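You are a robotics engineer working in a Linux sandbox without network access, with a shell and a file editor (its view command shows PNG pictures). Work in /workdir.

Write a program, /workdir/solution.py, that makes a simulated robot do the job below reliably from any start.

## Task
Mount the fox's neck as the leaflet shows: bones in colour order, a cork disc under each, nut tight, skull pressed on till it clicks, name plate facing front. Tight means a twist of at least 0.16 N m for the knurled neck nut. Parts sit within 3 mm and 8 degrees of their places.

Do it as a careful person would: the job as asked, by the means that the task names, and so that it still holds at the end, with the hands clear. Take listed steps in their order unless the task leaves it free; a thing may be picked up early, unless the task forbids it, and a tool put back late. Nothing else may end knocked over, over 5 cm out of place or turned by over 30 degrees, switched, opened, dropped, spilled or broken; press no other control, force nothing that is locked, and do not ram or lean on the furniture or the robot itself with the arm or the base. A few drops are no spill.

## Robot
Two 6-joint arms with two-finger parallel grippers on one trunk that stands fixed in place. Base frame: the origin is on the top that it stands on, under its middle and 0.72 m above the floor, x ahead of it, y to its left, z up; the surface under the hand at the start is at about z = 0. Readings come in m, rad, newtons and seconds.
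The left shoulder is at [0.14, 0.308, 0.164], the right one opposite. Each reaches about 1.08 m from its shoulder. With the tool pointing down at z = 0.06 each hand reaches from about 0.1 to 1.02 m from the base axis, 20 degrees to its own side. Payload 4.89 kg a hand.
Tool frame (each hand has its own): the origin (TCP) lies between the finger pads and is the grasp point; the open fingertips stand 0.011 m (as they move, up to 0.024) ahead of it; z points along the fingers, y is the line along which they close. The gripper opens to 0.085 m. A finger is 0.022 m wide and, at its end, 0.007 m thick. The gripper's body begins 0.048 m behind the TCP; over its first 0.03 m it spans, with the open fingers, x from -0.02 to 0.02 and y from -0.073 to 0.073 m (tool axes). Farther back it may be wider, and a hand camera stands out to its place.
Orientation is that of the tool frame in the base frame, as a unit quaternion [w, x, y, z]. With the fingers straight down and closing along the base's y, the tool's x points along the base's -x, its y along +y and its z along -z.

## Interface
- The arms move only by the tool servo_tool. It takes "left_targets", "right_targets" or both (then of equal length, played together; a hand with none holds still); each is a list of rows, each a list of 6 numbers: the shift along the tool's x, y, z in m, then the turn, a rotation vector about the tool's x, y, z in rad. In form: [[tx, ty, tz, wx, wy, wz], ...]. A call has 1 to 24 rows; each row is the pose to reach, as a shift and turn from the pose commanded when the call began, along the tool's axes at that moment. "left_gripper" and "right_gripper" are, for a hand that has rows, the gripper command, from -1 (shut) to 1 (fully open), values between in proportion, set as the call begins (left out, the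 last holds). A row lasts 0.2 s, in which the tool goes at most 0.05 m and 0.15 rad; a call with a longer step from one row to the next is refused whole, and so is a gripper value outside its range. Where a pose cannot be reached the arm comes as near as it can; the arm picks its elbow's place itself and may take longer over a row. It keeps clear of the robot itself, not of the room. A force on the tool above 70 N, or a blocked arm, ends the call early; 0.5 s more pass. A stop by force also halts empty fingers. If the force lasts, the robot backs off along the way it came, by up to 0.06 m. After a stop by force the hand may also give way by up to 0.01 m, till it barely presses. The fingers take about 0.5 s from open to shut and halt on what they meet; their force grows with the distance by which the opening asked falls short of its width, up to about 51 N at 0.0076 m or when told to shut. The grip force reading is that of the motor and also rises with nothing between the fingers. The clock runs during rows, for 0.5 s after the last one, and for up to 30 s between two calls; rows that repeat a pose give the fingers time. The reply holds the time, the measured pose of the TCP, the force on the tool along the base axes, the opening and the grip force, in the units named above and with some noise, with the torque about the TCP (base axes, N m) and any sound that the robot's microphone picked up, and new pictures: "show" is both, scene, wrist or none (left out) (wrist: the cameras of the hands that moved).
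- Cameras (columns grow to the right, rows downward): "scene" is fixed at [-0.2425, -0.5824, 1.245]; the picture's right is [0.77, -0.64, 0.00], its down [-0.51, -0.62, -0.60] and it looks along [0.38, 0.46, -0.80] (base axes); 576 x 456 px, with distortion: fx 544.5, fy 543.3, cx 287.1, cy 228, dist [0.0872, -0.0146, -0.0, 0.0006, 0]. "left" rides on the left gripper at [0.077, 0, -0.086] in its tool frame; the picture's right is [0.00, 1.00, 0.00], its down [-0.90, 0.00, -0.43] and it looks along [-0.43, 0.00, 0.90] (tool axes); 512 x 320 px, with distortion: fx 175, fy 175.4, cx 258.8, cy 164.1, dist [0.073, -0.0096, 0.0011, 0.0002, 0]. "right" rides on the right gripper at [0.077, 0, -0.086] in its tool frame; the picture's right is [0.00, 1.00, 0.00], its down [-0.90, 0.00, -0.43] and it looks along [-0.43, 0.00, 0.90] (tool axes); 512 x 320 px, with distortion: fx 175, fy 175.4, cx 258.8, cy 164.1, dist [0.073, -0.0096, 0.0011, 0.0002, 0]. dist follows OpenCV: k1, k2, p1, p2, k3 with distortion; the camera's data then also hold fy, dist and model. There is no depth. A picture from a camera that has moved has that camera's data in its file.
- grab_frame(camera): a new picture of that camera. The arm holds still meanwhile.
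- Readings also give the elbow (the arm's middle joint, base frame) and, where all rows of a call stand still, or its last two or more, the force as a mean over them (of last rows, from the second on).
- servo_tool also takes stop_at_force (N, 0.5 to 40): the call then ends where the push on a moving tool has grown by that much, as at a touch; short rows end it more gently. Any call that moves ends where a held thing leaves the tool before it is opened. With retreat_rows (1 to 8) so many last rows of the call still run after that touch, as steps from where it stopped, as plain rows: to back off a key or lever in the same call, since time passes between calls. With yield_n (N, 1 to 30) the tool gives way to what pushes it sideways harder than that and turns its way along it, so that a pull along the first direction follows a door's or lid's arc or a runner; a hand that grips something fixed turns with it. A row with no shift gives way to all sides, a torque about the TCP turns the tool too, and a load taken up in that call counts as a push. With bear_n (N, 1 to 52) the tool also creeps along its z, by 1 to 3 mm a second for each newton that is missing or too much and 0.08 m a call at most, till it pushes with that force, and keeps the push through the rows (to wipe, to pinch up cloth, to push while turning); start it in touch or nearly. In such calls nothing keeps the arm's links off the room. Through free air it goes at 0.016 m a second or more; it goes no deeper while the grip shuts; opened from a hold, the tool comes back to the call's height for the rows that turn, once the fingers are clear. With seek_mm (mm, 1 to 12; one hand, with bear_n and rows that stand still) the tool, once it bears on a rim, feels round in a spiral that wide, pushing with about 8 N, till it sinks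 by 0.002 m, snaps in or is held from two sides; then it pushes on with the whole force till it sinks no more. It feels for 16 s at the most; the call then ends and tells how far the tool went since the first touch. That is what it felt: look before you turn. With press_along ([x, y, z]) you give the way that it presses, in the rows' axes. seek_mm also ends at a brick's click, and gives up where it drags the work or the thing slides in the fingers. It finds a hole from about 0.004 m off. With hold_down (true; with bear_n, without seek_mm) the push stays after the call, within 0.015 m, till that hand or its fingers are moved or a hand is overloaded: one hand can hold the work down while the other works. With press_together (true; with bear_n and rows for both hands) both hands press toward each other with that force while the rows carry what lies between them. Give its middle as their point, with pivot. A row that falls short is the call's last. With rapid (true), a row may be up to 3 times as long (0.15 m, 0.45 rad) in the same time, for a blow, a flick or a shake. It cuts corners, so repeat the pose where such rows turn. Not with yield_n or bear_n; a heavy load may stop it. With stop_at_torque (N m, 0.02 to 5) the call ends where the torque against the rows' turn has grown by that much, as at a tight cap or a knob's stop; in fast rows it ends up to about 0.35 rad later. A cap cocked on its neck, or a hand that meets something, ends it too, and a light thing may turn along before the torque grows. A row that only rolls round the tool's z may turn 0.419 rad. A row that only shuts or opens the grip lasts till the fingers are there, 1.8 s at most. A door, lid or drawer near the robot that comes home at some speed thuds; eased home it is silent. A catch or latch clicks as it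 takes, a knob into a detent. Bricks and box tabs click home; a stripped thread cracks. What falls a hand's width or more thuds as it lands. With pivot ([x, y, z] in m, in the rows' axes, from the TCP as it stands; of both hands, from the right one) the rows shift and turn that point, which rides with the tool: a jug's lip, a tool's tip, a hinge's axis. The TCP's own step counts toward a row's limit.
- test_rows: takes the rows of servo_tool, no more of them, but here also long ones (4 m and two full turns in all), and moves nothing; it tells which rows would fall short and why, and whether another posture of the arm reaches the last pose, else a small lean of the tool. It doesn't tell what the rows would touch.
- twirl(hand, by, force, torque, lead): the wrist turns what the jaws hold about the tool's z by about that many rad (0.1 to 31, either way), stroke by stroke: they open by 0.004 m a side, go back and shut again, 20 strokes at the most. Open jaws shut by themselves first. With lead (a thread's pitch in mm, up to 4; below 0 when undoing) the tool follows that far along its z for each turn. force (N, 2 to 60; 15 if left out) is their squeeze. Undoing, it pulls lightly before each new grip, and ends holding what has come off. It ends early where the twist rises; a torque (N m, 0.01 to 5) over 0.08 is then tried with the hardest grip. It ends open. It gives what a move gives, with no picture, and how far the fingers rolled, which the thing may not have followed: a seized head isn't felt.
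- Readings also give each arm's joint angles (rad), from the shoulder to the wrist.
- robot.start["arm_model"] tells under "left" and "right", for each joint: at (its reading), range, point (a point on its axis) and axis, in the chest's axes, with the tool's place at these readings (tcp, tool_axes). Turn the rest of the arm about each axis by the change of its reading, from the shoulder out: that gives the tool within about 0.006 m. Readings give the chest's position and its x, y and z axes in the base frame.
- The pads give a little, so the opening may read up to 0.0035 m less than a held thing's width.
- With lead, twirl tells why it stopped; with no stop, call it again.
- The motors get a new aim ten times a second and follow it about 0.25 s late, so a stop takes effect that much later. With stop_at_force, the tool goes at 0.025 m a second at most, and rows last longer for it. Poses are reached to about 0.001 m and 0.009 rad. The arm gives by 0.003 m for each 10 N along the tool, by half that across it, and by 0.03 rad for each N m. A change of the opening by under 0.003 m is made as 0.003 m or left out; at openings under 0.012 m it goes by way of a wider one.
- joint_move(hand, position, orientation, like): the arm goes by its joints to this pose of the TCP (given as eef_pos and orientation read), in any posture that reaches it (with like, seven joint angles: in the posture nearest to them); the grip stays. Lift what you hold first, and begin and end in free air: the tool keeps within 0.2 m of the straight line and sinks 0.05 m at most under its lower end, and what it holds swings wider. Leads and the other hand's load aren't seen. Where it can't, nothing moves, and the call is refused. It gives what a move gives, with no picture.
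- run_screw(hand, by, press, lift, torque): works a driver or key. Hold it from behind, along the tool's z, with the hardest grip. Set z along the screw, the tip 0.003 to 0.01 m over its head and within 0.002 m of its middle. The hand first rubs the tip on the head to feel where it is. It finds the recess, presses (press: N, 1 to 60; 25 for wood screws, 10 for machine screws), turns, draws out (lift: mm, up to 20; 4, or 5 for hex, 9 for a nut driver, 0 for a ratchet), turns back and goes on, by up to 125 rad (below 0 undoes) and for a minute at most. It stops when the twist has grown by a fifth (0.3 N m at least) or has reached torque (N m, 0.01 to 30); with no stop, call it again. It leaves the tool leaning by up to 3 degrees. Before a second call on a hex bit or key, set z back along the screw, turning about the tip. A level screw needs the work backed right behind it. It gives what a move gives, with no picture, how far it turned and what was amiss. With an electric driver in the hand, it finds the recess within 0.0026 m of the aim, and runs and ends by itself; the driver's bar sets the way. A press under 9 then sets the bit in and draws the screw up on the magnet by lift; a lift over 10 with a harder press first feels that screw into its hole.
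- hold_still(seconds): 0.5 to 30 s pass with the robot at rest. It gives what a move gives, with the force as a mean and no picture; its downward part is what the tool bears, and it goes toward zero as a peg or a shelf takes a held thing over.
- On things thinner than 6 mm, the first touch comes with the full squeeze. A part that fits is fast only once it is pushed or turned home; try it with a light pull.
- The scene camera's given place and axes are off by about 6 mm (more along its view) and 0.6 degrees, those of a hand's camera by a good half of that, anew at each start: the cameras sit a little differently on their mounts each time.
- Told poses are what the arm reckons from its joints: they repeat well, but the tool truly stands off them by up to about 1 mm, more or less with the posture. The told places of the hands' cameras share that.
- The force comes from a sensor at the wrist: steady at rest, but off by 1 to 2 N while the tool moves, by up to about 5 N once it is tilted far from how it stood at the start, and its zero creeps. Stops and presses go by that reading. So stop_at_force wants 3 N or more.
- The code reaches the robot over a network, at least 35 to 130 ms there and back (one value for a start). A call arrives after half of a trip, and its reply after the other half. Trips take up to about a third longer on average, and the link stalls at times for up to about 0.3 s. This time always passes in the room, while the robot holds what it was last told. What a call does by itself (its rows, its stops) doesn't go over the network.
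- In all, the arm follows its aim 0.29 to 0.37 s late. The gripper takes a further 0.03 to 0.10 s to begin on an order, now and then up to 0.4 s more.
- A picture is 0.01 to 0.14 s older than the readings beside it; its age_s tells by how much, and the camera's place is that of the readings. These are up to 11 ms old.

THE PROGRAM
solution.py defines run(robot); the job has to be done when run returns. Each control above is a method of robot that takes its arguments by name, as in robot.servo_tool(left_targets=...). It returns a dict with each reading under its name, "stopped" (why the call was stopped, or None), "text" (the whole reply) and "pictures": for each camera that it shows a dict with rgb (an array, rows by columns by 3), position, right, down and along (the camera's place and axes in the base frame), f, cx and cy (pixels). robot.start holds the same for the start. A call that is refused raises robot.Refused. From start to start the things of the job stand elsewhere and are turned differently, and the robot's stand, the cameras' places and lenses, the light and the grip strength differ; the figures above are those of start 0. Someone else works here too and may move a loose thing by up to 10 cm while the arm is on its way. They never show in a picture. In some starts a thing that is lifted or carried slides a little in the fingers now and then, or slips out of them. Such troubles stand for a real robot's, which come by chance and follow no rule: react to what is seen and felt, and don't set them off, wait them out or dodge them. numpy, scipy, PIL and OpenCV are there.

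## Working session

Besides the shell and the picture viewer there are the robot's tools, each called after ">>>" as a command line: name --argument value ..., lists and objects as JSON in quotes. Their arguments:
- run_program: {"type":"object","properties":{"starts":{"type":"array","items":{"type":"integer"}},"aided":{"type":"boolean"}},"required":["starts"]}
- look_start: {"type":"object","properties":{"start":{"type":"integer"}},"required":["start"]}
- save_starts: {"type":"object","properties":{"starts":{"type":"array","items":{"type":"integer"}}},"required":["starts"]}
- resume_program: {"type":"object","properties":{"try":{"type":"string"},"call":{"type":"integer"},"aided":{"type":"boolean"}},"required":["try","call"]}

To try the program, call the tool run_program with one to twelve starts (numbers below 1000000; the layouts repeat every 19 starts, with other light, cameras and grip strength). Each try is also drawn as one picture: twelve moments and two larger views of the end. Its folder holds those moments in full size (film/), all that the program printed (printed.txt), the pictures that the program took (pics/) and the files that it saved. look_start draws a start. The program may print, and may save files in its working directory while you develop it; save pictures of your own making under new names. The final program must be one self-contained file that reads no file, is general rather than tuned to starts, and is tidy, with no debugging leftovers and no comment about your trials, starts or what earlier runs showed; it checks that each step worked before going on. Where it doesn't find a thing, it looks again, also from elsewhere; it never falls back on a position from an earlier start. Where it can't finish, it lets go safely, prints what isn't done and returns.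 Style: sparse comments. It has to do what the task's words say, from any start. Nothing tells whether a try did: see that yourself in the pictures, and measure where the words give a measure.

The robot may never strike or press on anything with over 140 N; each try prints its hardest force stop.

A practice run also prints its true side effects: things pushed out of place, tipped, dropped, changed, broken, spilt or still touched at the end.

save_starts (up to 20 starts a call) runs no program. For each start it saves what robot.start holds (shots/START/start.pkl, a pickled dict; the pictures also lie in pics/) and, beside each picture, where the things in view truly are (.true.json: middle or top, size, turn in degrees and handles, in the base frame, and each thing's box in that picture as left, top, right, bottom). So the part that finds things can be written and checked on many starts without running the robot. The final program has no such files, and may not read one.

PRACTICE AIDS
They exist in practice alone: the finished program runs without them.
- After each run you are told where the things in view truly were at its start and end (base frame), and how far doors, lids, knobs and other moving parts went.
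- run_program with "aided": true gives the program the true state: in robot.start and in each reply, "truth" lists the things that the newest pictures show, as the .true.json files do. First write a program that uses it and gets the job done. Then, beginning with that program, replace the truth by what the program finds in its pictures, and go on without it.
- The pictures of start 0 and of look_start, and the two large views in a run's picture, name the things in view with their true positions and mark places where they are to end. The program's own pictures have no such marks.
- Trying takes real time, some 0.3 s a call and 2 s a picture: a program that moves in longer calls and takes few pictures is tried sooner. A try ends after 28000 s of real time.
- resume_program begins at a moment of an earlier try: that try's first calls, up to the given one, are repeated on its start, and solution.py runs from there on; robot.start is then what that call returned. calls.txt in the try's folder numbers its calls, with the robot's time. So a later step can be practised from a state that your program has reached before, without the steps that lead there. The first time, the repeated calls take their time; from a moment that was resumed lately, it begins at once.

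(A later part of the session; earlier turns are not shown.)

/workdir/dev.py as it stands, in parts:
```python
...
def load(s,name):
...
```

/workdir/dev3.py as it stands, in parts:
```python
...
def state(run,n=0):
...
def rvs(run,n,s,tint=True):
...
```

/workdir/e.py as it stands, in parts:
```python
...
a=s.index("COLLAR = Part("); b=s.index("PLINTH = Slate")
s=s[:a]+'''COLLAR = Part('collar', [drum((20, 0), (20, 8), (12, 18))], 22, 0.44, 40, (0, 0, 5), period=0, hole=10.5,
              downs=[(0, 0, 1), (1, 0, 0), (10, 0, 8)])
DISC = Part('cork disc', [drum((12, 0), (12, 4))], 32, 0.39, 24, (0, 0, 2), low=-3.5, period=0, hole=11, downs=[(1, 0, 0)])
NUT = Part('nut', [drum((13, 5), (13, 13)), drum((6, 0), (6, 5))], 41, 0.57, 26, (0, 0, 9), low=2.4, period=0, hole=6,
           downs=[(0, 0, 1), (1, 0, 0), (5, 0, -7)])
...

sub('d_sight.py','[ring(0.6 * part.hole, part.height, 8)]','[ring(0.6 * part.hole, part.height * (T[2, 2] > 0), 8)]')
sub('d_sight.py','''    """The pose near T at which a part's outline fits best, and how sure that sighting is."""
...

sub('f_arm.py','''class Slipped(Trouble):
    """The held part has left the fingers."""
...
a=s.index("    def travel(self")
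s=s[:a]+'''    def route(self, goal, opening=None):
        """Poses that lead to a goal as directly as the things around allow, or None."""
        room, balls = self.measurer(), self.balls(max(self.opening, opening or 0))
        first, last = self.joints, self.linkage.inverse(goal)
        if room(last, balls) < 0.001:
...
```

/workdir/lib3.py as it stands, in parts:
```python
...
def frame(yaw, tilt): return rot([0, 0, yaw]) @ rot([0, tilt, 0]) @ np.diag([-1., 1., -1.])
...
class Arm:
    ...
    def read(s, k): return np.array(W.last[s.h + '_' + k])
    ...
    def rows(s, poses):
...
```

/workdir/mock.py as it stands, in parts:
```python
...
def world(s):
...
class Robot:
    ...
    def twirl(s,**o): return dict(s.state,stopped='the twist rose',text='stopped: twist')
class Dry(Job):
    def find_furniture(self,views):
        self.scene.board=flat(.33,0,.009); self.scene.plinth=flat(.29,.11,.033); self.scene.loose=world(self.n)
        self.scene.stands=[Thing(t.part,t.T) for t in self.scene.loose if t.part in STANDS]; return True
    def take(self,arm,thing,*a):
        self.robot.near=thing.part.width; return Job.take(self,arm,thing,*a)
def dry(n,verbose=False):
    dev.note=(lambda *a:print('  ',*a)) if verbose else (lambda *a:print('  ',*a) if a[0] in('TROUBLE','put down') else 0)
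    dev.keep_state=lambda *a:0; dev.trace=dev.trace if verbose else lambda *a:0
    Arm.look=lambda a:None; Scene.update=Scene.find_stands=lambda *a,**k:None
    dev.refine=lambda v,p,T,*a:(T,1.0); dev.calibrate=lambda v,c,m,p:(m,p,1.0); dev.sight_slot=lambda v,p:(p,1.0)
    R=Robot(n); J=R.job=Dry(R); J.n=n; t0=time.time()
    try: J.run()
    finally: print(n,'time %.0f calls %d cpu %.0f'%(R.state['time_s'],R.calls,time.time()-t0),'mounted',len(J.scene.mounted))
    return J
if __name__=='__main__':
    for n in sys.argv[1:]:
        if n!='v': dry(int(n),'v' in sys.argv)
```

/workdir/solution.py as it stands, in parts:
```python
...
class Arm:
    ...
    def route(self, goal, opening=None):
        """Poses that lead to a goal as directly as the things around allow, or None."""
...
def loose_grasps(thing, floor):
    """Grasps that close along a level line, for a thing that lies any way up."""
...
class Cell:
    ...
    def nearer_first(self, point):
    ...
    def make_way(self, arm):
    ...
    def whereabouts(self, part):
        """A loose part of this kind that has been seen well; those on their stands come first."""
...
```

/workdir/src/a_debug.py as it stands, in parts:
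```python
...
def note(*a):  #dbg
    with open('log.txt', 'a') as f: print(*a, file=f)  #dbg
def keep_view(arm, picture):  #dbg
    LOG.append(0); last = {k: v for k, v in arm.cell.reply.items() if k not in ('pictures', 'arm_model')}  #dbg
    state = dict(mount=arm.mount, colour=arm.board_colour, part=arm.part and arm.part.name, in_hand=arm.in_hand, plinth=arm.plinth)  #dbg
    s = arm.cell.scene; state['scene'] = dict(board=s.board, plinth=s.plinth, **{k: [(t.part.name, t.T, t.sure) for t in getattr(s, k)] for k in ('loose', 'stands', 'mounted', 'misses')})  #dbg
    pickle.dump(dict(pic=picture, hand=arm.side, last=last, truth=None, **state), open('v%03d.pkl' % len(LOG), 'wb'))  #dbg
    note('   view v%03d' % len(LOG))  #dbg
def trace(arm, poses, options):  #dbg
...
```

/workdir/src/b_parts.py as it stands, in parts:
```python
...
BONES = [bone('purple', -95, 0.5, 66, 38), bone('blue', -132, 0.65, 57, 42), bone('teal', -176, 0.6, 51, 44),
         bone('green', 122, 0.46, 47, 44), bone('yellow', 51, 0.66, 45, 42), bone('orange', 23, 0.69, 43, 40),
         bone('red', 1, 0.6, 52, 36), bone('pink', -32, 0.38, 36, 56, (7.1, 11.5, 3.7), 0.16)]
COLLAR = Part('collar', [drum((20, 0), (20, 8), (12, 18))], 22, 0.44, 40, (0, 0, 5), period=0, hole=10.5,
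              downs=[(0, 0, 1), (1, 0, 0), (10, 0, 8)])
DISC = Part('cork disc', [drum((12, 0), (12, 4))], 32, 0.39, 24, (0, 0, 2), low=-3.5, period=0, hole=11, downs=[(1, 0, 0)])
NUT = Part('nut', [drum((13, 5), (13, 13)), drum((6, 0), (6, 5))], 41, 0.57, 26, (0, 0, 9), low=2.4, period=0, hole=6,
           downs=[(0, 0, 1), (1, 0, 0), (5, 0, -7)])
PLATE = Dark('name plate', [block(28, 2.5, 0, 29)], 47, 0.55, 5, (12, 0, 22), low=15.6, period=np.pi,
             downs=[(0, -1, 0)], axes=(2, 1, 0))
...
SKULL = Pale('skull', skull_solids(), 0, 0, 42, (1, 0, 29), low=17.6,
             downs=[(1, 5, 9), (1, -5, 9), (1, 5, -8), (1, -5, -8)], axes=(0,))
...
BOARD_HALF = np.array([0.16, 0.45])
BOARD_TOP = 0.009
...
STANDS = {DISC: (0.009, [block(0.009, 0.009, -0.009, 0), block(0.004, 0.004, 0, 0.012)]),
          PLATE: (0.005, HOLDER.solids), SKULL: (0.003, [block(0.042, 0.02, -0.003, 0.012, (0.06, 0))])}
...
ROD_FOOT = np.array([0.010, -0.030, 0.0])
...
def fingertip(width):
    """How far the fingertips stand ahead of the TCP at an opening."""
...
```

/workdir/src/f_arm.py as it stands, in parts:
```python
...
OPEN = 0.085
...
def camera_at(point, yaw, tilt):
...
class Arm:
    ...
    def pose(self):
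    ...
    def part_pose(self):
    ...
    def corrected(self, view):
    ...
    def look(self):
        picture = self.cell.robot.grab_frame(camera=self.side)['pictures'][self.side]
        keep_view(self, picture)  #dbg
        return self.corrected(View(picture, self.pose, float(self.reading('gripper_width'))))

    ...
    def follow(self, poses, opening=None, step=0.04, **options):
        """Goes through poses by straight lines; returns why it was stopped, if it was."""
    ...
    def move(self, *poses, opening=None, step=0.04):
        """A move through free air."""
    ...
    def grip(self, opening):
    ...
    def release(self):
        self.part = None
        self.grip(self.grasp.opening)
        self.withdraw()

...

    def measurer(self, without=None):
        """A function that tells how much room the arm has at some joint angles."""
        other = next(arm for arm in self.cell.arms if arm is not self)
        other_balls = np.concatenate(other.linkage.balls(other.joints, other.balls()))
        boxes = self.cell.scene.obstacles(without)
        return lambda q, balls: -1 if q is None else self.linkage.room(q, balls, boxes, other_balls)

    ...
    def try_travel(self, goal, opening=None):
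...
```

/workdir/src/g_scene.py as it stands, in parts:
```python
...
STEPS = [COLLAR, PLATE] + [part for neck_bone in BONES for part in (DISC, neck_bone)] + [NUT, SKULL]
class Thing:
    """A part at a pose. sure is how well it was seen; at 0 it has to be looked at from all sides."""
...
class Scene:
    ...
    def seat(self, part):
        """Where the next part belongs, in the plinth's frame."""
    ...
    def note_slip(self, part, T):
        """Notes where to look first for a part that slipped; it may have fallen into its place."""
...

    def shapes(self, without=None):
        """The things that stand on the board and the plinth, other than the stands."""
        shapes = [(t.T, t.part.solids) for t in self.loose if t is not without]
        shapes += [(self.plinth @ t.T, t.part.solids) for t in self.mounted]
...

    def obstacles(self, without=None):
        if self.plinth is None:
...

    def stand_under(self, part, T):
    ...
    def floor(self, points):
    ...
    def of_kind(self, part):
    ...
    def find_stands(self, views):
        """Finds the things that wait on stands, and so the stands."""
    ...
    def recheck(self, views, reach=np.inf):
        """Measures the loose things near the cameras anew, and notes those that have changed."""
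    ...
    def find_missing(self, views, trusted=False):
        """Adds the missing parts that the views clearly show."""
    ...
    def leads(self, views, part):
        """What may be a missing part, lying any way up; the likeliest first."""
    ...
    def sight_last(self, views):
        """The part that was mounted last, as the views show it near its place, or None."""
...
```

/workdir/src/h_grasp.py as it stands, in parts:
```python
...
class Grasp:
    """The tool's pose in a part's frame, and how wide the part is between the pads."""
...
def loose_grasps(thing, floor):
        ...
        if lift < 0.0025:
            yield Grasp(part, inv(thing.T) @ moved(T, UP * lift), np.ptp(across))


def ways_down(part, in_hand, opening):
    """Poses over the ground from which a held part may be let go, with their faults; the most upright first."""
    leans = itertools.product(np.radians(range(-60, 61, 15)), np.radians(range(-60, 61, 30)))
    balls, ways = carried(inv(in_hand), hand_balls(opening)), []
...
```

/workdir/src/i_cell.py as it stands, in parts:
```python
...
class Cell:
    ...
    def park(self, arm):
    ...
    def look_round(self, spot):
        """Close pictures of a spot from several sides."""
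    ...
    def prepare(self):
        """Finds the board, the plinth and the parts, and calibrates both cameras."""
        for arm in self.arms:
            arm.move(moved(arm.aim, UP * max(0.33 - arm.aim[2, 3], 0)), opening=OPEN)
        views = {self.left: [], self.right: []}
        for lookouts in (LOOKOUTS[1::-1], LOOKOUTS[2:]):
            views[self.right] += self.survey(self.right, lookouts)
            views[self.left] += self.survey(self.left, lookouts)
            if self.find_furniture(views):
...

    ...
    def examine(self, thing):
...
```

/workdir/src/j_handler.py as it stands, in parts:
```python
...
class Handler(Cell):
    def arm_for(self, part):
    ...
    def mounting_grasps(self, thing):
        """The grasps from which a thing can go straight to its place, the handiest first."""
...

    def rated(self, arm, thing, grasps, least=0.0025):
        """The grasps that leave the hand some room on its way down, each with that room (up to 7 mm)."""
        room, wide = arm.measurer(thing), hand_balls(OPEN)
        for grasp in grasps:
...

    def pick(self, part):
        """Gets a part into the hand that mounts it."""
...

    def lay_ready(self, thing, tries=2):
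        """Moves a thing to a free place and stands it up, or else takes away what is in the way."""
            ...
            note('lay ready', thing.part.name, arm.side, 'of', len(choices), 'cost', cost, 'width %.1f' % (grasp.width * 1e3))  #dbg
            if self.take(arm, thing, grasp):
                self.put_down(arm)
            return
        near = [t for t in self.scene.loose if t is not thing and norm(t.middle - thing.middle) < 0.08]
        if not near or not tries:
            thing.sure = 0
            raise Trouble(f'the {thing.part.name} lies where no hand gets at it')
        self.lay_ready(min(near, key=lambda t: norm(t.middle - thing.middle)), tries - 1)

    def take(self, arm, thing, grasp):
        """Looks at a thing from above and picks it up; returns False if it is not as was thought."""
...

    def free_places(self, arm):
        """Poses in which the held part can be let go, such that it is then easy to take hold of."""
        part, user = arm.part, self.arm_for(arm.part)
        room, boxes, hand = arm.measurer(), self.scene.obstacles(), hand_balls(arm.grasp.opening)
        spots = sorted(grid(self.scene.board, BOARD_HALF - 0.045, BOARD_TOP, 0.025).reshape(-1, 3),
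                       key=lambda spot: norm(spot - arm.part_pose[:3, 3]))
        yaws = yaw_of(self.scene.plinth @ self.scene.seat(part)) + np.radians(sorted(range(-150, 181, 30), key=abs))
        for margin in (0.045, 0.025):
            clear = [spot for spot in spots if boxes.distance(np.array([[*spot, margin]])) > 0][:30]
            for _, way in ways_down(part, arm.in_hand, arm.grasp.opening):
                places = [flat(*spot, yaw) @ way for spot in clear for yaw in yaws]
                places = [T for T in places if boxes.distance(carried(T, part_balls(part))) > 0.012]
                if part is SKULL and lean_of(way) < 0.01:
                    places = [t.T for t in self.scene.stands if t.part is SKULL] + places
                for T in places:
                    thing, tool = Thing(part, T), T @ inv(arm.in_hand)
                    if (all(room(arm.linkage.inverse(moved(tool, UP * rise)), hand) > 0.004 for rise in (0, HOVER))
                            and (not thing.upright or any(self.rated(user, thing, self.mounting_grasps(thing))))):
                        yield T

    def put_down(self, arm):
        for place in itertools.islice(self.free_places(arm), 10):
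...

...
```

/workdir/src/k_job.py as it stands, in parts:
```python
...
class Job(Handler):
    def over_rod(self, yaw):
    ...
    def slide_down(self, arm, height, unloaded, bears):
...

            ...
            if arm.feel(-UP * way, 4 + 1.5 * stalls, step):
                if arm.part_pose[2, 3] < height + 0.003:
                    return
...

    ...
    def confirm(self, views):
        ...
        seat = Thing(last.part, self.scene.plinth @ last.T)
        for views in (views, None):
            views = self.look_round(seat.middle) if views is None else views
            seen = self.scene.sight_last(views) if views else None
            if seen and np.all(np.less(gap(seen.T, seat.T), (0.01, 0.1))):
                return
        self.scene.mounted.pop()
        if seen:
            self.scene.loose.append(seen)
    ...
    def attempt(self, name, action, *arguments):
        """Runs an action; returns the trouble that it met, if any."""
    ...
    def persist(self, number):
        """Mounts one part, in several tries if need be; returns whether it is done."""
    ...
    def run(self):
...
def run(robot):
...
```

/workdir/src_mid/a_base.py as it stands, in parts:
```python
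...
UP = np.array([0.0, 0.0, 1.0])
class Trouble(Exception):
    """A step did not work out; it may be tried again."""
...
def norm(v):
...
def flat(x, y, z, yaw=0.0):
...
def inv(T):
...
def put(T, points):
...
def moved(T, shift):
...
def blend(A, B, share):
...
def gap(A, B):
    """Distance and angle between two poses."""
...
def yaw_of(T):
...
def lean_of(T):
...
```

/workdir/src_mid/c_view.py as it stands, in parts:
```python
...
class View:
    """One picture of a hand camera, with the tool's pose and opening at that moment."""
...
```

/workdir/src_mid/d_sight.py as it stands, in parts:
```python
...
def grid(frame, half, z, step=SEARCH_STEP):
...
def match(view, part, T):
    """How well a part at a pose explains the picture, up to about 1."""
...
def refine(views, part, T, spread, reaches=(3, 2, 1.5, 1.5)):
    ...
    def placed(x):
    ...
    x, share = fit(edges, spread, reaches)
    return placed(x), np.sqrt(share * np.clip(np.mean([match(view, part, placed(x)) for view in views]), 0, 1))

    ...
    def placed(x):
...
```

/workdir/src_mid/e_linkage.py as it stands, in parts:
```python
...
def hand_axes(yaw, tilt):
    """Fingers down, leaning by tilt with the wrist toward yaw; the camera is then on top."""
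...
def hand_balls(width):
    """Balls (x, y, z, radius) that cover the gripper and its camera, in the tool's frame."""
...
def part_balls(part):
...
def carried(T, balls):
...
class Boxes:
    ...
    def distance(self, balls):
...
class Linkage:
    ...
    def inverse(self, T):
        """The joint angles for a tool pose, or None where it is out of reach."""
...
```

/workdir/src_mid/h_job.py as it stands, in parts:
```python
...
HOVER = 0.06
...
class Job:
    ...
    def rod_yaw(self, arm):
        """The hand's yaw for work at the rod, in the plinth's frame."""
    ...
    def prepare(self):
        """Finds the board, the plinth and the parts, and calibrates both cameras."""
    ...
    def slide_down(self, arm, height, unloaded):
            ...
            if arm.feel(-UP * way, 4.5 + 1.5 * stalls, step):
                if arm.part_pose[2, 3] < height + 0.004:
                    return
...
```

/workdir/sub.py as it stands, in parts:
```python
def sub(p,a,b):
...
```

```bash
cd /workdir && python3 - <<'EOF'
from sub import sub
sub('f_arm.py',"        self.grip(self.grasp.opening)\n","        self.grip(max(self.opening, self.grasp.opening))\n")
sub('k_job.py',"if arm.part_pose[2, 3] < height + 0.003:","if arm.part_pose[2, 3] < height + 0.004:")
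sub('i_cell.py','''        for arm in self.arms:
            arm.move(moved(arm.aim, UP * max(0.33 - arm.aim[2, 3], 0)), opening=OPEN)
''','''        for arm in self.arms:
            if self.scene.plinth is None:
                arm.move(moved(arm.aim, UP * max(0.33 - arm.aim[2, 3], 0)), opening=OPEN)
            else:
                self.park(arm)
''')
sub('k_job.py','''        for views in (views, None):
            views = self.look_round(seat.middle) if views is None else views
            seen = self.scene.sight_last(views) if views else None
            if seen and np.all(np.less(gap(seen.T, seat.T), (0.01, 0.1))):
                return
        self.scene.mounted.pop()
''','''
        def sits(thing):
            return thing and np.less(gap(thing.T, seat.T), (0.01, 0.1)).all()

        if views and sits(self.scene.sight_last(views)):
            return
        views = self.look_round(seat.middle)
        seen = self.scene.sight_last(views)
        if sits(seen):
            return
        self.scene.mounted.pop()
''')
sub('d_sight.py',"np.mean([match(view, part, placed(x)) for view in views])","np.mean([match(view, part, placed(x)) for view in views] or 0)")
s=open('mock.py').read()
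i=s.index('class Dry(Job)')
s=s[:i]+'''class Dry(Job):
    def find_furniture(self,views):
        if self.scene.plinth is None:
            self.scene.board=flat(.33,0,.009); self.scene.plinth=flat(.29,.11,.033); self.scene.loose=world(self.n)
            self.scene.stands=[Thing(t.part,t.T) for t in self.scene.loose if t.part in STANDS]
            if self.edit: self.edit(self.scene)
        return True
    def take(self,arm,thing,grasp):
        self.robot.near=grasp.width; return Job.take(self,arm,thing,grasp)
    def touch(self,arm,surface,opening):
        self.robot.near=None; self.floor=surface[2,3]+fingertip(opening); r=Job.touch(self,arm,surface,opening); self.floor=None; self.clicked=True; return r
    def tighten(self,arm):
        self.robot.near=NUT.width; Job.tighten(self,arm)
feel0=Arm.feel
def feel(arm,shift,force,step=.005):
    J=arm.cell; s=J.scene; room=9
    if arm.part:
        P=arm.part_pose; seat=s.plinth@s.seat(arm.part)
        room=P[2,3]-seat[2,3]-(.006 if arm.part is NUT else 0) if norm((P-seat)[:2,3])<.005 else put(P,arm.part.points)[:,2].min()-.009
    elif J.floor is not None: room=arm.pose[2,3]-J.floor
    if -shift[2]>room+.001: feel0(arm,-UP*room,force,step); return True
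    return feel0(arm,shift,force,step)
Arm.feel=feel
send0=Arm.send
Arm.send=lambda a,p,o=None,**k:send0(a,p,o,**k) or 'stop_at_torque' in k
def identify(s,views,thing):
    part=thing.part; T=thing.T
    if not s.stand_under(part,T):
        rest=min(part.rests,key=lambda r:abs(lean_of(r)-lean_of(T)))
        if lean_of(rest)<.01: thing.T=flat(*T[:2,3],.009,yaw_of(T))
        else: thing.T=max((flat(*put(T,part.grip)[:2],.009,y)@rest for y in np.arange(0,6.28,.05)),key=lambda U:np.trace(U[:3,:3].T@T[:3,:3]))
    thing.sure=1; dev.note('identified',len(views),'views, lean %.0f'%np.degrees(lean_of(thing.T)))
def dry(n,verbose=False,edit=None):
    dev.note=(lambda *a:print('  ',*a)) if verbose else (lambda *a:print('  ',*a) if a[0] in('TROUBLE','put down','lay ready','identified') else 0)
    dev.keep_state=lambda *a:0; dev.trace=dev.trace if verbose else lambda *a:0
    Arm.look=lambda a:1; Arm.corrected=lambda a,v:v; Scene.recheck=Scene.find_missing=Scene.find_stands=lambda *a,**k:None
    Scene.identify=identify; Scene.sight_last=lambda s,v:Thing(s.mounted[-1].part,s.plinth@s.mounted[-1].T) if len(v) else print('   NO VIEWS')
    dev.plate_way_round=lambda v,T,l:T
    dev.refine=lambda v,p,T,*a:(T,1.0); dev.calibrate=lambda v,c,m,p:(m,p,1.0); dev.sight_slot=lambda v,p:(p,1.0)
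    R=Robot(n); R.Refused=KeyError; J=R.job=Dry(R); J.n=n; J.floor=None; J.edit=edit; t0=time.time()
    try: J.run()
    finally: print(n,'time %.0f calls %d cpu %.0f'%(R.state['time_s'],R.calls,time.time()-t0),'mounted',len(J.scene.mounted))
    return J
if __name__=='__main__':
    for n in sys.argv[1:]:
        if n!='v': dry(int(n),'v' in sys.argv)
'''
open('mock.py','w').write(s)
EOF
(python3 mock.py 0 1 2 3 4 5 6 7 8 9 > /tmp/m1.txt 2>&1 &  python3 mock.py 10 11 12 13 14 15 16 17 18 > /tmp/m2.txt 2>&1; wait); cat /tmp/m1.txt /tmp/m2.txt | cut -c1-200 | head -90
```

```text
Done.
0 time 818 calls 350 cpu 6 mounted 20
Done.
1 time 818 calls 350 cpu 6 mounted 20
Done.
2 time 819 calls 350 cpu 6 mounted 20
Done.
3 time 829 calls 353 cpu 6 mounted 20
   lay ready purple bone right of 13 cost -0.4 width 37.3
   put down purple bone [ 365. -407.    9.] yaw -90 lean 0
   identified 3 views, lean 0
   lay ready yellow bone right of 18 cost -0.4 width 41.3
   put down yellow bone [ 365. -282.    9.] yaw -90 lean 0
   identified 3 views, lean 0
Done.
4 time 898 calls 383 cpu 8 mounted 20
Done.
5 time 826 calls 352 cpu 7 mounted 20
Done.
6 time 823 calls 352 cpu 7 mounted 20
Done.
7 time 818 calls 350 cpu 6 mounted 20
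Done.
8 time 823 calls 352 cpu 6 mounted 20
Done.
9 time 820 calls 351 cpu 6 mounted 20
Done.
10 time 818 calls 350 cpu 6 mounted 20
   lay ready yellow bone right of 20 cost -0.4 width 41.3
   put down yellow bone [ 365. -307.    9.] yaw -90 lean 0
   identified 3 views, lean 0
Done.
11 time 863 calls 368 cpu 7 mounted 20
Done.
12 time 821 calls 351 cpu 6 mounted 20
   lay ready yellow bone right of 12 cost -0.4 width 41.3
   put down yellow bone [ 365. -307.    9.] yaw -90 lean 0
   identified 3 views, lean 0
Done.
13 time 857 calls 366 cpu 7 mounted 20
Done.
14 time 836 calls 355 cpu 7 mounted 20
   lay ready yellow bone right of 16 cost -0.4 width 41.3
   put down yellow bone [ 390. -307.    9.] yaw -90 lean 0
   identified 3 views, lean 0
Done.
15 time 864 calls 369 cpu 7 mounted 20
Done.
16 time 818 calls 350 cpu 6 mounted 20
Done.
17 time 818 calls 350 cpu 7 mounted 20
Done.
18 time 817 calls 350 cpu 6 mounted 20
```

```bash
cd /workdir && cat > t5.py <<'EOF'
from mock import *
import io,contextlib
rng=np.random.default_rng(int(sys.argv[1]))
def case(part,k,near):
    def edit(s):
        t=next(t for t in s.loose if t.part is part); s.loose.remove(t)
        B=s.obstacles()
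        for _ in range(500):
            p=np.r_[t.T[:2,3]+rng.normal(0,.04,2),0] if near is None else np.r_[near+rng.normal(0,.03,2),0]
            p[2]=s.floor(p); T=flat(*p,rng.uniform(-3.14,3.14))@part.rests[k]
            P=put(T,part.points[::3])
            if B.distance(np.c_[P,np.zeros(len(P))])>.0015 and np.ptp(s.floor(P))<.001: break
        t.T=T; t.sure=0; s.loose.append(t); edit.at=(p*1e3).round(),round(np.degrees(yaw_of(T)))
    return edit
for part in [COLLAR,PLATE,DISC,BONES[3],NUT,SKULL]:
  for k in range(len(part.rests)):
    for near in [None]+([np.array([.3,.11])] if k==0 and part is not SKULL else []):
        e=case(part,k,near); out=io.StringIO()
        with contextlib.redirect_stdout(out): J=dry(int(rng.integers(19)),False,e)
        L=out.getvalue().split('\n')
        print(part.name,k,e.at,'|',' '.join(l.split('lean')[-1]+'>' for l in L if 'put down '+part.name in l),'|',[l.strip()[:70] for l in L if 'TROUBLE' in l][:1],L[-2],flush=True)
EOF
(timeout 560 python3 t5.py 1 > /tmp/m1.txt 2>&1 &  timeout 560 python3 t5.py 2 > /tmp/m2.txt 2>&1; wait); cat /tmp/m1.txt /tmp/m2.txt | cut -c1-200 | head -90
```

```text
collar 0 (array([458., 339.,   9.]), 161) |  | [] 8 time 843 calls 358 cpu 7 mounted 20
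collar 0 (array([327., 123.,  33.]), 118) |  | ['TROUBLE the collar lies where no hand gets at it'] 9 time 225 calls 71 cpu 4 mounted 0
collar 1 (array([381., 424.,   9.]), -89) |  72>  13> | [] 4 time 1012 calls 427 cpu 11 mounted 20
collar 2 (array([415., 299.,   9.]), 104) |  0> | [] 7 time 887 calls 376 cpu 9 mounted 20
collar 3 (array([457., 398.,   9.]), 145) |  51>  0> | [] 2 time 944 calls 396 cpu 10 mounted 20
name plate 0 (array([161., 100.,   0.]), 90) |  | [] 5 time 848 calls 359 cpu 8 mounted 20
name plate 0 (array([243., 105.,  33.]), -80) |  | ['TROUBLE the name plate lies where no hand gets at it'] 1 time 275 calls 94 cpu 5 mounted 1
name plate 1 (array([126., 117.,   0.]), 141) |  0> | [] 5 time 915 calls 382 cpu 10 mounted 20
cork disc 0 (array([193., 272.,   9.]), 122) |  0> | [] 14 time 909 calls 381 cpu 9 mounted 20
cork disc 0 (array([297., 113.,  33.]), 91) |  | ['TROUBLE the cork disc lies where no hand gets at it'] 16 time 836 calls 329 cpu 8 mounted 16
cork disc 1 (array([244., 311.,   9.]), 103) |  30> | [] 1 time 898 calls 378 cpu 24 mounted 20
green bone 0 (array([ 250., -333.,    9.]), 130) |  0> | [] 2 time 896 calls 377 cpu 8 mounted 20
green bone 0 (array([306.,  96.,  33.]), 50) |  | ['TROUBLE the green bone lies where no hand gets at it'] 15 time 594 calls 222 cpu 7 mounted 9
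green bone 1 (array([ 245., -356.,    9.]), 144) |  30>  0> | [] 16 time 928 calls 392 cpu 8 mounted 20
nut 0 (array([428., -32.,   9.]), 32) |  | [] 0 time 840 calls 358 cpu 7 mounted 20
nut 0 (array([308., 137.,  33.]), 151) |  | ['TROUBLE the nut lies where no hand gets at it'] 9 time 888 calls 358 cpu 8 mounted 18
nut 1 (array([436., -18.,   9.]), 88) |  75>  0> | [] 18 time 948 calls 399 cpu 9 mounted 20
nut 2 (array([448., -65.,   9.]), 119) |  19>  0> | [] 15 time 984 calls 416 cpu 9 mounted 20
nut 3 (array([467., -26.,   9.]), -45) |  0> | [] 5 time 900 calls 381 cpu 8 mounted 20
skull 0 (array([395., 173.,   9.]), -92) |  | [] 1 time 833 calls 356 cpu 7 mounted 20
skull 1 (array([392., 234.,   9.]), 108) |  36>  0> | [] 2 time 1029 calls 433 cpu 29 mounted 20
skull 2 (array([386., 292.,   9.]), -32) |  65>  0> | [] 4 time 1020 calls 430 cpu 11 mounted 20
skull 3 (array([412., 226.,   9.]), 155) |  | ['TROUBLE the cork disc lies where no hand gets at it'] 17 time 374 calls 147 cpu 9 mounted 4
skull 4 (array([332., 358.,   9.]), -59) |  | ['TROUBLE the collar could not be picked up'] 9 time 372 calls 113 cpu 42 mounted 0
collar 0 (array([403., 306.,   9.]), -147) |  | [] 15 time 885 calls 375 cpu 8 mounted 20
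collar 0 (array([323., 118.,  33.]), 57) |  | ['TROUBLE the collar lies where no hand gets at it'] 4 time 222 calls 70 cpu 4 mounted 0
collar 1 (array([418., 286.,   9.]), -119) |  72>  13> | [] 5 time 948 calls 399 cpu 10 mounted 20
collar 2 (array([390., 419.,   9.]), 168) |  13> | [] 10 time 885 calls 374 cpu 9 mounted 20
collar 3 (array([417., 371.,   9.]), 125) |  38> | [] 16 time 882 calls 374 cpu 9 mounted 20
name plate 0 (array([200., 123.,   9.]), 99) |  | [] 12 time 845 calls 358 cpu 8 mounted 20
name plate 0 (array([323., 172.,  33.]), 70) |  | ['TROUBLE the name plate lies where no hand gets at it'] 18 time 268 calls 94 cpu 5 mounted 1
name plate 1 (array([123.,  50.,   0.]), -17) |  30>  15>  15>  15>  15>  15>  15>  15>  15>  15>  15>  15>  15>  15>  15>  15>  15>  15>  15>  15>  15>  15>  15>  15>  15>  15>  15>  15>  15>  15>  1
cork disc 0 (array([263., 304.,   9.]), 52) |  | [] 8 time 840 calls 358 cpu 7 mounted 20
cork disc 0 (array([309., 105.,  33.]), 34) |  | ['TROUBLE the cork disc lies where no hand gets at it'] 16 time 835 calls 329 cpu 9 mounted 16
cork disc 1 (array([189., 232.,   9.]), 69) |  30> | [] 8 time 896 calls 379 cpu 8 mounted 20
green bone 0 (array([ 254., -299.,    9.]), -102) |  | ['TROUBLE the blue bone lies where no hand gets at it'] 16 time 387 calls 145 cpu 6 mounted 5
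green bone 0 (array([305., 146.,  33.]), -41) |  | ['TROUBLE the green bone lies where no hand gets at it'] 4 time 611 calls 238 cpu 7 mounted 9
green bone 1 (array([ 255., -195.,    9.]), 6) |  30> | [] 1 time 941 calls 397 cpu 9 mounted 20
nut 0 (array([409.,  26.,   9.]), -115) |  | [] 14 time 863 calls 364 cpu 7 mounted 20
nut 0 (array([295., 107.,  33.]), 120) |  | ['TROUBLE the nut lies where no hand gets at it'] 7 time 910 calls 357 cpu 10 mounted 18
nut 1 (array([379., -97.,   9.]), -137) |  75>  0> | [] 7 time 934 calls 395 cpu 9 mounted 20
nut 2 (array([443.,  60.,   9.]), 90) |  0>  0>  0> | [] 1 time 900 calls 379 cpu 9 mounted 20
nut 3 (array([459.,  -3.,   9.]), 167) |  0> | [] 1 time 890 calls 378 cpu 8 mounted 20
skull 0 (array([446., 270.,   9.]), -159) |  | [] 10 time 877 calls 374 cpu 8 mounted 20
skull 1 (array([458., 287.,   9.]), 150) |  65>  0> | [] 12 time 927 calls 394 cpu 8 mounted 20
skull 2 (array([428., 254.,   9.]), 161) |  | ['TROUBLE the cork disc lies where no hand gets at it'] 3 time 375 calls 147 cpu 8 mounted 4
skull 3 (array([378., 326.,   9.]), -172) |  | ['TROUBLE the cork disc could not be picked up'] 9 time 387 calls 141 cpu 25 mounted 2
skull 4 (array([453., 272.,   9.]), 138) |  0> | [] 3 time 897 calls 380 cpu 9 mounted 20
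```

```bash
cd /workdir && python3 - <<'EOF'
from sub import sub
sub('/workdir/mock.py',"thing.T=flat(*T[:2,3],.009,yaw_of(T))","thing.T=flat(*T[:2,3],s.floor(T[:3,3]),yaw_of(T))")
sub('/workdir/mock.py',"flat(*put(T,part.grip)[:2],.009,y)@rest","flat(*put(T,part.grip)[:2],s.floor(T[:3,3]),y)@rest")
sub('g_scene.py','''    def shapes(self, without=None):''','''    def shapes(self, without=()):''')
sub('g_scene.py',"for t in self.loose if t is not without]","for t in self.loose if t not in without]")
sub('g_scene.py',"    def obstacles(self, without=None):","    def obstacles(self, without=()):")
sub('f_arm.py',"    def measurer(self, without=None):","    def measurer(self, without=()):")
j='j_handler.py'
sub(j,'''    def rated(self, arm, thing, grasps, least=0.0025):''','''    def rated(self, arm, thing, grasps, least=0.0025, without=None):''')
sub(j,"room, wide = arm.measurer(thing), hand_balls(OPEN)","room, wide = arm.measurer([thing, without]), hand_balls(OPEN)")
sub(j,'''        near = [t for t in self.scene.loose if t is not thing and norm(t.middle - thing.middle) < 0.08]
        if not near or not tries:
            thing.sure = 0
            raise Trouble(f'the {thing.part.name} lies where no hand gets at it')
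        self.lay_ready(min(near, key=lambda t: norm(t.middle - thing.middle)), tries - 1)
''','''        for other in sorted(self.scene.loose, key=lambda t: norm(t.middle - thing.middle))[1:8 * tries]:
            if any(any(self.rated(arm, thing, grasps, -0.0015, other)) for arm in self.arms):
                return self.lay_ready(other, 0) if other.sure else self.examine(other)
        thing.sure = 0
        raise Trouble(f'the {thing.part.name} lies where no hand gets at it')
''')
sub(j,"def lay_ready(self, thing, tries=2):","def lay_ready(self, thing, neighbours=7):")
sub(j,"[1:8 * tries]","[1:1 + neighbours]")
sub(j,'''            if self.take(arm, thing, grasp):
                self.put_down(arm)
            return
''','''            return self.take(arm, thing, grasp) and self.put_down(arm)
''')
sub('h_grasp.py','''            yield Grasp(part, inv(thing.T) @ moved(T, UP * lift), np.ptp(across))
''','''            yield Grasp(part, inv(thing.T) @ moved(T, UP * lift), np.ptp(across))
    if part in BONES and thing.upright:
        # The body stands out above the wings, and above those of its neighbours.
        for yaw in (0, np.pi):
            yield Grasp(part, pose((-0.003, 0, 0.0128 + fingertip(0.021)), hand_axes(yaw, 0)), 0.021)
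''')
EOF
cat > t.py <<'EOF'
from mock import *
def edit(s):
    t=next(t for t in s.loose if t.part is PLATE); t.T=flat(.123,.05,0,np.radians(-17))@PLATE.rests[1]; t.sure=0
dev.STEPS[:]=STEPS[:2]
import io,contextlib
out=io.StringIO()
with contextlib.redirect_stdout(out): J=dry(3,True,edit)
print('\n'.join([l for l in out.getvalue().split('\n') if any(k in l for k in('lay ready','put down','take','identified','TROUBLE'))][:24]))
EOF
python3 t.py
```

```text
   take collar [399. 375.   9.] [0. 0. 3.] yaw 0.86 tilt 0.87
   identified 2 views, lean 90
   lay ready name plate right of 4 cost -0.4 width 56.0
   take name plate [98.52 44.63  2.5 ] [76.2  57.19 57.19] yaw 2.86 tilt -0.60
   put down name plate [219.55 -43.77  10.14] yaw -120 lean 4
   identified 3 views, lean 0
   lay ready name plate right of 53 cost -0.4 width 56.0
   take name plate [219.55 -43.77   9.  ] [   0.    0. -120.] yaw -0.52 tilt 0.00
   put down name plate [203.   -49.31   9.65] yaw -0 lean 15
   identified 3 views, lean 0
   lay ready name plate right of 60 cost -0.4 width 56.0
   take name plate [203.   -49.31   9.  ] [0. 0. 0.] yaw 1.57 tilt 0.00
   put down name plate [203.   -49.31   9.65] yaw -0 lean 15
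   identified 3 views, lean 0
   lay ready name plate right of 60 cost -0.4 width 56.0
   take name plate [203.   -49.31   9.  ] [0. 0. 0.] yaw 1.57 tilt 0.00
   put down name plate [203.   -49.31   9.65] yaw -0 lean 15
   identified 3 views, lean 0
   lay ready name plate right of 60 cost -0.4 width 56.0
   take name plate [203.   -49.31   9.  ] [0. 0. 0.] yaw 1.57 tilt 0.00
   put down name plate [203.   -49.31   9.65] yaw -0 lean 15
   identified 3 views, lean 0
   lay ready name plate right of 60 cost -0.4 width 56.0
   take name plate [203.   -49.31   9.  ] [0. 0. 0.] yaw 1.57 tilt 0.00
```

```bash
cd /workdir && python3 - <<'EOF'
s=open('src/j_handler.py').read()
i=s.index('    def free_places'); j=s.index('    def put_down')
s=s[:i]+'''    def free_places(self, arm):
        """Poses in which the held part can be let go, such that it is then easy to take hold of."""
        part, user = arm.part, self.arm_for(arm.part)
        room, boxes, hand = arm.measurer(), self.scene.obstacles(), hand_balls(arm.grasp.opening)
        spots = sorted(grid(self.scene.board, BOARD_HALF - 0.04, BOARD_TOP, 0.03).reshape(-1, 3),
                       key=lambda spot: norm(spot - arm.part_pose[:3, 3]))
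        spots = [spot for margin in (0.045, 0.02) for spot in spots
                 if margin < boxes.distance(np.array([[*spot, 0]])) < (0.045 if margin < 0.045 else np.inf)]
        yaws = yaw_of(self.scene.plinth @ self.scene.seat(part)) + np.radians(sorted(range(-150, 181, 30), key=abs))
        for _, way in ways_down(part, arm.in_hand, arm.grasp.opening):
            cradles = [t.T for t in self.scene.stands if t.part is part is SKULL and lean_of(way) < 0.01]
            for T in itertools.chain(cradles, (flat(*spot, yaw) @ way for spot in spots for yaw in yaws)):
                tool, stood = T @ inv(arm.in_hand), Thing(part, flat(*T[:3, 3], yaw_of(T)))
                if (all(room(arm.linkage.inverse(moved(tool, UP * rise)), hand) > 0.004 for rise in (0, HOVER))
                        and (any(T is U for U in cradles) or boxes.distance(carried(T, part_balls(part))) > 0.012)
                        and (lean_of(T) > 0.6 or any(self.rated(user, stood, self.mounting_grasps(stood))))):
                    yield T

'''+s[j:]
open('src/j_handler.py','w').write(s)
EOF
python3 t.py;  (timeout 560 python3 t5.py 1 > /tmp/m1.txt 2>&1 &  timeout 560 python3 t5.py 2 > /tmp/m2.txt 2>&1; wait); cat /tmp/m1.txt /tmp/m2.txt | cut -c1-170 | grep -v 'cpu [0-9] mounted 20\|cpu 1[0-9] mounted 20' | head -90
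```

```text
   take collar [399. 375.   9.] [0. 0. 3.] yaw 0.86 tilt 0.87
   identified 2 views, lean 90
   lay ready name plate right of 4 cost -0.4 width 56.0
   take name plate [98.52 44.63  2.5 ] [76.2  57.19 57.19] yaw 2.86 tilt -0.60
   put down name plate [ 444.   -120.39    9.15] yaw 60 lean 0
   identified 3 views, lean 0
   lay ready name plate right of 50 cost -0.4 width 56.0
   take name plate [ 444.   -120.39    9.  ] [ 0.  0. 60.] yaw 2.62 tilt 0.00
   put down name plate [444.    59.61   9.  ] yaw 60 lean 0
   identified 3 views, lean 0
   take name plate [444.    59.61   9.  ] [ 0.  0. 60.] yaw -2.09 tilt 0.00
skull 1 (array([392., 234.,   9.]), 108) |  36>  0> | [] 2 time 1091 calls 455 cpu 327 mounted 20
name plate 1 (array([123.,  50.,   0.]), -17) |  30>  0>  0> | ['TROUBLE the left arm finds no free way'] 6 time 250 calls 99 cpu 15 mounted 1
```

```bash
cd /workdir && cat > t.py <<'EOF'
from t3 import *
def edit(s):
    t=next(t for t in s.loose if t.part is PLATE); t.T=flat(.123,.05,0,np.radians(-17))@PLATE.rests[1]; t.sure=0
dev.STEPS[:]=STEPS[:2]
import io,contextlib
out=io.StringIO()
try:
  with contextlib.redirect_stdout(out): J=dry(6,True,edit)
except SystemExit: pass
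print('\n'.join([l[:220] for l in out.getvalue().split('\n')][-22:]))
EOF
python3 t.py
```

```text
    221.8 l 7 T [450.    70.    57.02] e [0. 0. 0.] F [0. 0. 0.] w 31.0 4 
    223.6 l 6 T [450.    70.    49.02] e [0. 0. 0.] F [0. 0. 0.] w 31.0 4 
    224.8 l 3 T [450.    70.    49.02] e [0. 0. 0.] F [0. 0. 0.] w 4.0 
    227.0 l 8 P [444.    59.61  69.  ] e [0. 0. 0.] F [0. 0. 0.] w 4.0 
    231.4 l 19 P [216. 110.  55.] e [0. 0. 0.] F [0. 0. 0.] w 4.0 
   in hand name plate [0. 0. 0.] [0. 0. 0.] 1.00
    233.4 l 7 P [246. 110.  38.] e [0. 0. 0.] F [0. 0. 0.] w 4.0 
   settle [0. 0. 0. 0. 0. 0.]
    236.2 l 11 P [246. 110.  24.] e [0. 0. 0.] F [0. 0. 0.] w 4.0 4 
   seated name plate [0. 0. 0.]
    237.4 l 3 T [246.   122.    64.02] e [0. 0. 0.] F [0. 0. 0.] w 31.0 
    239.0 l 5 T [246.   122.   124.02] e [0. 0. 0.] F [0. 0. 0.] w 31.0 
    241.4 l 9 T [257.94 130.41 114.93] e [ 0. -0.  0.] F [0. 0. 0.] w 85.0 
    245.4 l 17 T [227.51 115.23 109.73] e [0. 0. 0.] F [0. 0. 0.] w 85.0 
    247.0 l 5 T [222.36 110.   114.93] e [ 0.  0. -0.] F [0. 0. 0.] w 85.0 
    251.4 l 19 T [242.19 109.98 218.79] e [-0.  0.  0.] F [0. 0. 0.] w 85.0 
    253.4 l 7 T [246.  110.  118.5] e [-0.  0. -0.] F [0. 0. 0.] w 85.0 
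Done.
    258.0 l 20 T [304.03 428.24 270.84] e [0. 0. 0.] F [0. 0. 0.] w 85.0 
    260.0 l 7 T [270. 490. 300.] e [0. 0. 0.] F [0. 0. 0.] w 85.0 
6 time 260 calls 103 cpu 11 mounted 2
```

```bash
cd /workdir && python3 - <<'EOF'
s=open('src/j_handler.py').read()
i=s.index('    def pick('); j=s.index('    def take(')
s=s[:i]+'''    def best_reached(self, thing, choices):
        """Of choices (cost, arm, grasp), the arm and grasp of the cheapest that has a way there."""
        for _, arm, grasp in sorted(choices, key=lambda choice: choice[0])[:6]:
            if arm.route(moved(thing.T @ grasp.T, UP * HOVER), OPEN):
                return arm, grasp
        return None

    def pick(self, part):
        """Gets a part into the hand that mounts it."""
        arm = self.arm_for(part)
        for _ in range(8):
            thing = self.whereabouts(part)
            self.make_way(arm)
            choice = self.best_reached(thing, [(-round(spare / 0.0015), arm, grasp) for spare, grasp
                                               in self.rated(arm, thing, self.mounting_grasps(thing))])
            if not choice:
                self.lay_ready(thing)
            elif self.take(thing, *choice):
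                return
        raise Trouble(f'the {part.name} could not be picked up')

    def lay_ready(self, thing, neighbours=7):
        """Moves a thing to a free place and stands it up, or else takes away what is in the way."""
        for arm in self.arms:
            self.park(arm)
        grasps, choices = list(loose_grasps(thing, self.scene.floor(thing.middle))), []
        for arm in self.nearer_first(thing.middle):
            for spare, grasp in self.rated(arm, thing, grasps, -0.0015):
                for fault, _ in ways_down(thing.part, inv(grasp.T), grasp.opening)[:1]:
                    choices.append((round(fault - 60 * spare + 2 * (spare < 0.001), 1), arm, grasp))
        choice = self.best_reached(thing, choices)
        if choice:
            note('lay ready', thing.part.name, choice[0].side, 'of', len(choices), 'width %.1f' % (choice[1].width * 1e3))  #dbg
            if self.take(thing, *choice):
                self.put_down(choice[0])
            return
        for other in sorted(self.scene.loose, key=lambda t: norm(t.middle - thing.middle))[1:1 + neighbours]:
            if any(any(self.rated(arm, thing, grasps, -0.0015, other)) for arm in self.arms):
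                self.lay_ready(other, 0) if other.sure else self.examine(other)
                return
        thing.sure = 0
        raise Trouble(f'the {thing.part.name} lies where no hand gets at it')

'''+s[j:]
s=s.replace("def take(self, arm, thing, grasp):","def take(self, thing, arm, grasp):")
open('src/j_handler.py','w').write(s)
s=open('mock.py').read()
s=s.replace("def take(self,arm,thing,grasp)","def take(self,thing,arm,grasp)").replace("Job.take(self,arm,thing,grasp)","Job.take(self,thing,arm,grasp)")
open('mock.py','w').write(s)
EOF
python3 mock.py 0 4 | tail -12
cat > build.sh <<'EOF'
#!/bin/bash
cd /workdir
if [ "$1" = final ]; then cat src/*.py | grep -v '#dbg' > solution.py; else cat src/*.py $1 > solution.py; fi
python3 -c "import ast;ast.parse(open('solution.py').read())" && wc -l solution.py
EOF
python3 - <<'EOF'
import pickle,numpy as np
for n in range(19):
    s=pickle.load(open(f'/workdir/shots/{n}/start.pkl','rb')); print(n,np.round(s['right_eef_pos'],3),end='; ')
EOF
```

```text
Done.
0 time 818 calls 350 cpu 8 mounted 20
   lay ready purple bone right of 15 width 37.3
   put down purple bone [ 360. -412.    9.] yaw -90 lean 0
   identified 3 views, lean 0
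   lay ready yellow bone right of 20 width 41.3
   put down yellow bone [ 360. -292.    9.] yaw -90 lean 0
   identified 3 views, lean 0
Done.
4 time 898 calls 383 cpu 9 mounted 20
0 [0.561 0.007 0.314]; 1 [0.473 0.04  0.272]; 2 [0.465 0.093 0.26 ]; 3 [0.47  0.068 0.263]; 4 [0.467 0.088 0.331]; 5 [0.383 0.062 0.291]; 6 [0.465 0.093 0.282]; 7 [0.474 0.028 0.29 ]; 8 [0.561 0.01  0.304]; 9 [0.467 0.087 0.354]; 10 [0.386 0.036 0.357]; 11 [0.475 0.024 0.288]; 12 [0.385 0.054 0.304]; 13 [0.472 0.047 0.287]; 14 [0.473 0.037 0.262]; 15 [0.475 0.005 0.265]; 16 [0.388 0.028 0.361]; 17 [0.475 0.006 0.257]; 18 [0.386 0.045 0.31 ]; 
```

```bash
cd /workdir && python3 - <<'EOF'
from sub import sub
sub('f_arm.py','''        picture = self.cell.robot.grab_frame(camera=self.side)['pictures'][self.side]
        keep_view(self, picture)  #dbg
        return self.corrected(View(picture, self.pose,''','''        frame = self.cell.robot.grab_frame(camera=self.side)
        keep_view(self, frame)  #dbg
        return self.corrected(View(frame['pictures'][self.side], self.pose,''')
sub('a_debug.py',"def keep_view(arm, picture):","def keep_view(arm, frame):")
sub('a_debug.py',"dict(pic=picture, hand=arm.side, last=last, truth=None,","dict(pic=frame['pictures'][arm.side], hand=arm.side, last=last, truth=frame.get('truth'),")
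EOF
cat > t.py <<'EOF'
from dev3 import *
import dev,time
dev.note=print
run='016_start9'; s=state(run,1)
s.loose=[t for t in s.loose if t.part is not PLATE]
V=[rvs(run,n,s) for n in range(16,24)]
t0=time.time(); s.recheck(V[:4]); s.find_stands(V[:4]); s.find_missing(V[:4]); L=s.leads(V[:4],PLATE); print(time.time()-t0)
s.identify([rvs(run,n,s) for n in (16,19,21)],L[0]); print(time.time()-t0)
run='016_start5'; s=state(run,4); 
v=rvs(run,20,s); s.recheck([v],.15); s.find_missing([v]); s.sight_last([v]); s.sight_last([])
s.note_slip(NUT,flat(.3,-.1,.2)); print(s.loose[-1].T)
s.identify([],s.loose[-1])
EOF
python3 t.py 2>&1 | cut -c1-250 | head -40
```

```text
leads [(0.57, array([244.81, 108.52,  33.  ])), (0.52, array([217.81, 102.83,   9.  ])), (0.46, array([ 384.92, -299.28,   11.5 ])), (0.44, array([ 130.55, -407.74,    0.  ])), (0.43, array([186.53, 111.31,  11.5 ]))]
7.677123785018921
identify name plate [(0.53, 0), (0.45, 90), (0.46, 90), (0.39, 90), (0.45, 0), (0.45, 90), (0.47, 0), (0.47, 95), (0.43, 71), (0.45, 80), (0.37, 48), (0.47, 85)]
label [ 0.   32.56 33.53  0.  ]
found name plate [245.09 108.63  62.  ] yaw 91 lean 180 sure 0.53
10.089977264404297
sight purple bone 1 [ 0.11 -0.38  0.28] [ 0.   0.  -1.4] 0.74
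sight purple bone 0 [-0.  0.  0.] [ 0.  0. -0.] 0.00
[[ 1.    0.    0.    0.3 ]
 [ 0.    1.    0.   -0.1 ]
 [ 0.    0.    1.    0.01]
 [ 0.    0.    0.    1.  ]]
identify nut []
```

```bash
cd /workdir && cat > scen1.py <<'EOF'


RNG = np.random.default_rng(5)
def keep_only(J, parts):
    order = list(parts); rest = list(STEPS)
    for p in order: rest.remove(p)
    STEPS[:] = order + rest
def one_disc(J):
    other = copy.copy(DISC); STANDS[other] = STANDS[DISC]
    for t in J.scene.of_kind(DISC): t.part = other
    first = STEPS.index(DISC)
    STEPS[:] = [other if p is DISC and i != first else p for i, p in enumerate(STEPS)]
def get(J, part):
    for _ in range(4):
        if not J.attempt(part.name, J.pick, part): return True
        J.attempt('recover', J.recover)
    note('GAVE UP', part.name); return False
def drops(J, part, shares):
    arm = J.arm_for(part)
    for share in shares:
        if not get(J, part): return False
        if part is DISC and STEPS.count(DISC) > 1: one_disc(J)
        yaw = {PLATE: np.pi / 2, SKULL: np.pi / 2, NUT: np.pi}.get(part, J.rod_yaw(arm) - np.pi)
        goal = arm.plinth @ (moved(J.scene.seat(PLATE), (-0.03, 0, 0.031)) if part is PLATE else moved(J.over_rod(yaw), UP * 0.03))
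        def fall():
            route = arm.route(goal @ inv(arm.in_hand)); rows = []
            for A, B in zip([arm.aim] + route, route):
                n = int(max(gap(A, B)[0] / 0.02, gap(A, B)[1] / 0.1)) + 1
                rows += [blend(A, B, (i + 1) / n) for i in range(n)]
            k = int(share * len(rows))
            if k: arm.move(*rows[:k])
            note('DROP', part.name, share, arm.part_pose[:3, 3] * 1e3)
            arm.follow(rows[k:k + 3], opening=min(arm.grasp.width + 0.012, OPEN))
        J.attempt('drop', fall)
        J.attempt('recover', J.recover)
    return True
def side_looks(J):
    J.park(J.right)
    for yaw, tilt in ((0.3, 1.5), (1.2, 1.5), (0.3, 1.3)):
        if J.left.try_travel(J.scene.plinth @ flat(*ROD_FOOT, yaw) @ camera_at((0.2, 0, 0.3), 0, tilt), OPEN): J.left.look()
def steps(J, a, b):
    for n in range(a, b):
        if not J.persist(n): note('NOT DONE', n); return False
    return True
def run(robot):
    J = Job(robot); p = np.round(robot.start['right_eef_pos'], 3)
    table = {0: (0.561, 0.007, 0.314), 1: (0.473, 0.04, 0.272), 2: (0.465, 0.093, 0.26), 3: (0.47, 0.068, 0.263), 4: (0.467, 0.088, 0.331), 5: (0.383, 0.062, 0.291), 6: (0.465, 0.093, 0.282), 7: (0.474, 0.028, 0.29), 8: (0.561, 0.01, 0.304), 9: (0.467, 0.087, 0.354), 10: (0.386, 0.036, 0.357), 11: (0.475, 0.024, 0.288)}
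    n = min(table, key=lambda k: norm(p - table[k])); note('SCENARIO', n)
    if n in (7, 11): return J.run()
    if n == 10:
        steps(J, 0, 14); J.attempt('survey', J.prepare); steps(J, 14, 20); side_looks(J); return [J.park(a) for a in J.arms]
    J.prepare(); J.prepare = lambda: note('PREPARE SKIPPED')
    if n == 4: keep_only(J, [SKULL]); steps(J, 0, 1); side_looks(J); drops(J, NUT, (0, 0.2, 0.5)) and get(J, NUT)
    if n in (6, 8): keep_only(J, [SKULL]); drops(J, SKULL, (0, 0) if n == 6 else (0.25, 0.4)) and steps(J, 0, 1); side_looks(J)
    if n == 0: drops(J, COLLAR, (0, 0.2, 0.4, 0.6)) and steps(J, 0, 1)
    if n in (1, 9): keep_only(J, [PLATE]); drops(J, PLATE, (0, 0.3, 0) if n == 1 else (0.5, 0, 0.6)) and steps(J, 0, 1)
    if n == 2: keep_only(J, [COLLAR, DISC, BONES[0]]); steps(J, 0, 1); drops(J, DISC, (0, 0.2, 0.4, 0.6)) and steps(J, 1, 3)
    if n == 3: drops(J, NUT, (0, 0.1, 0.3, 0.6)) and get(J, NUT)
    if n == 5:
        for b, s in ((0, (0.15, 0.4)), (2, (0.25, 0.6)), (7, (0.1, 0.3))):
            drops(J, BONES[b], s) and get(J, BONES[b]); J.attempt('recover', J.recover)
    J.attempt('recover', J.recover)
    for a in J.arms: J.attempt('park', J.park, a)
EOF
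./build.sh scen1.py
```

```text
1920 solution.py
```

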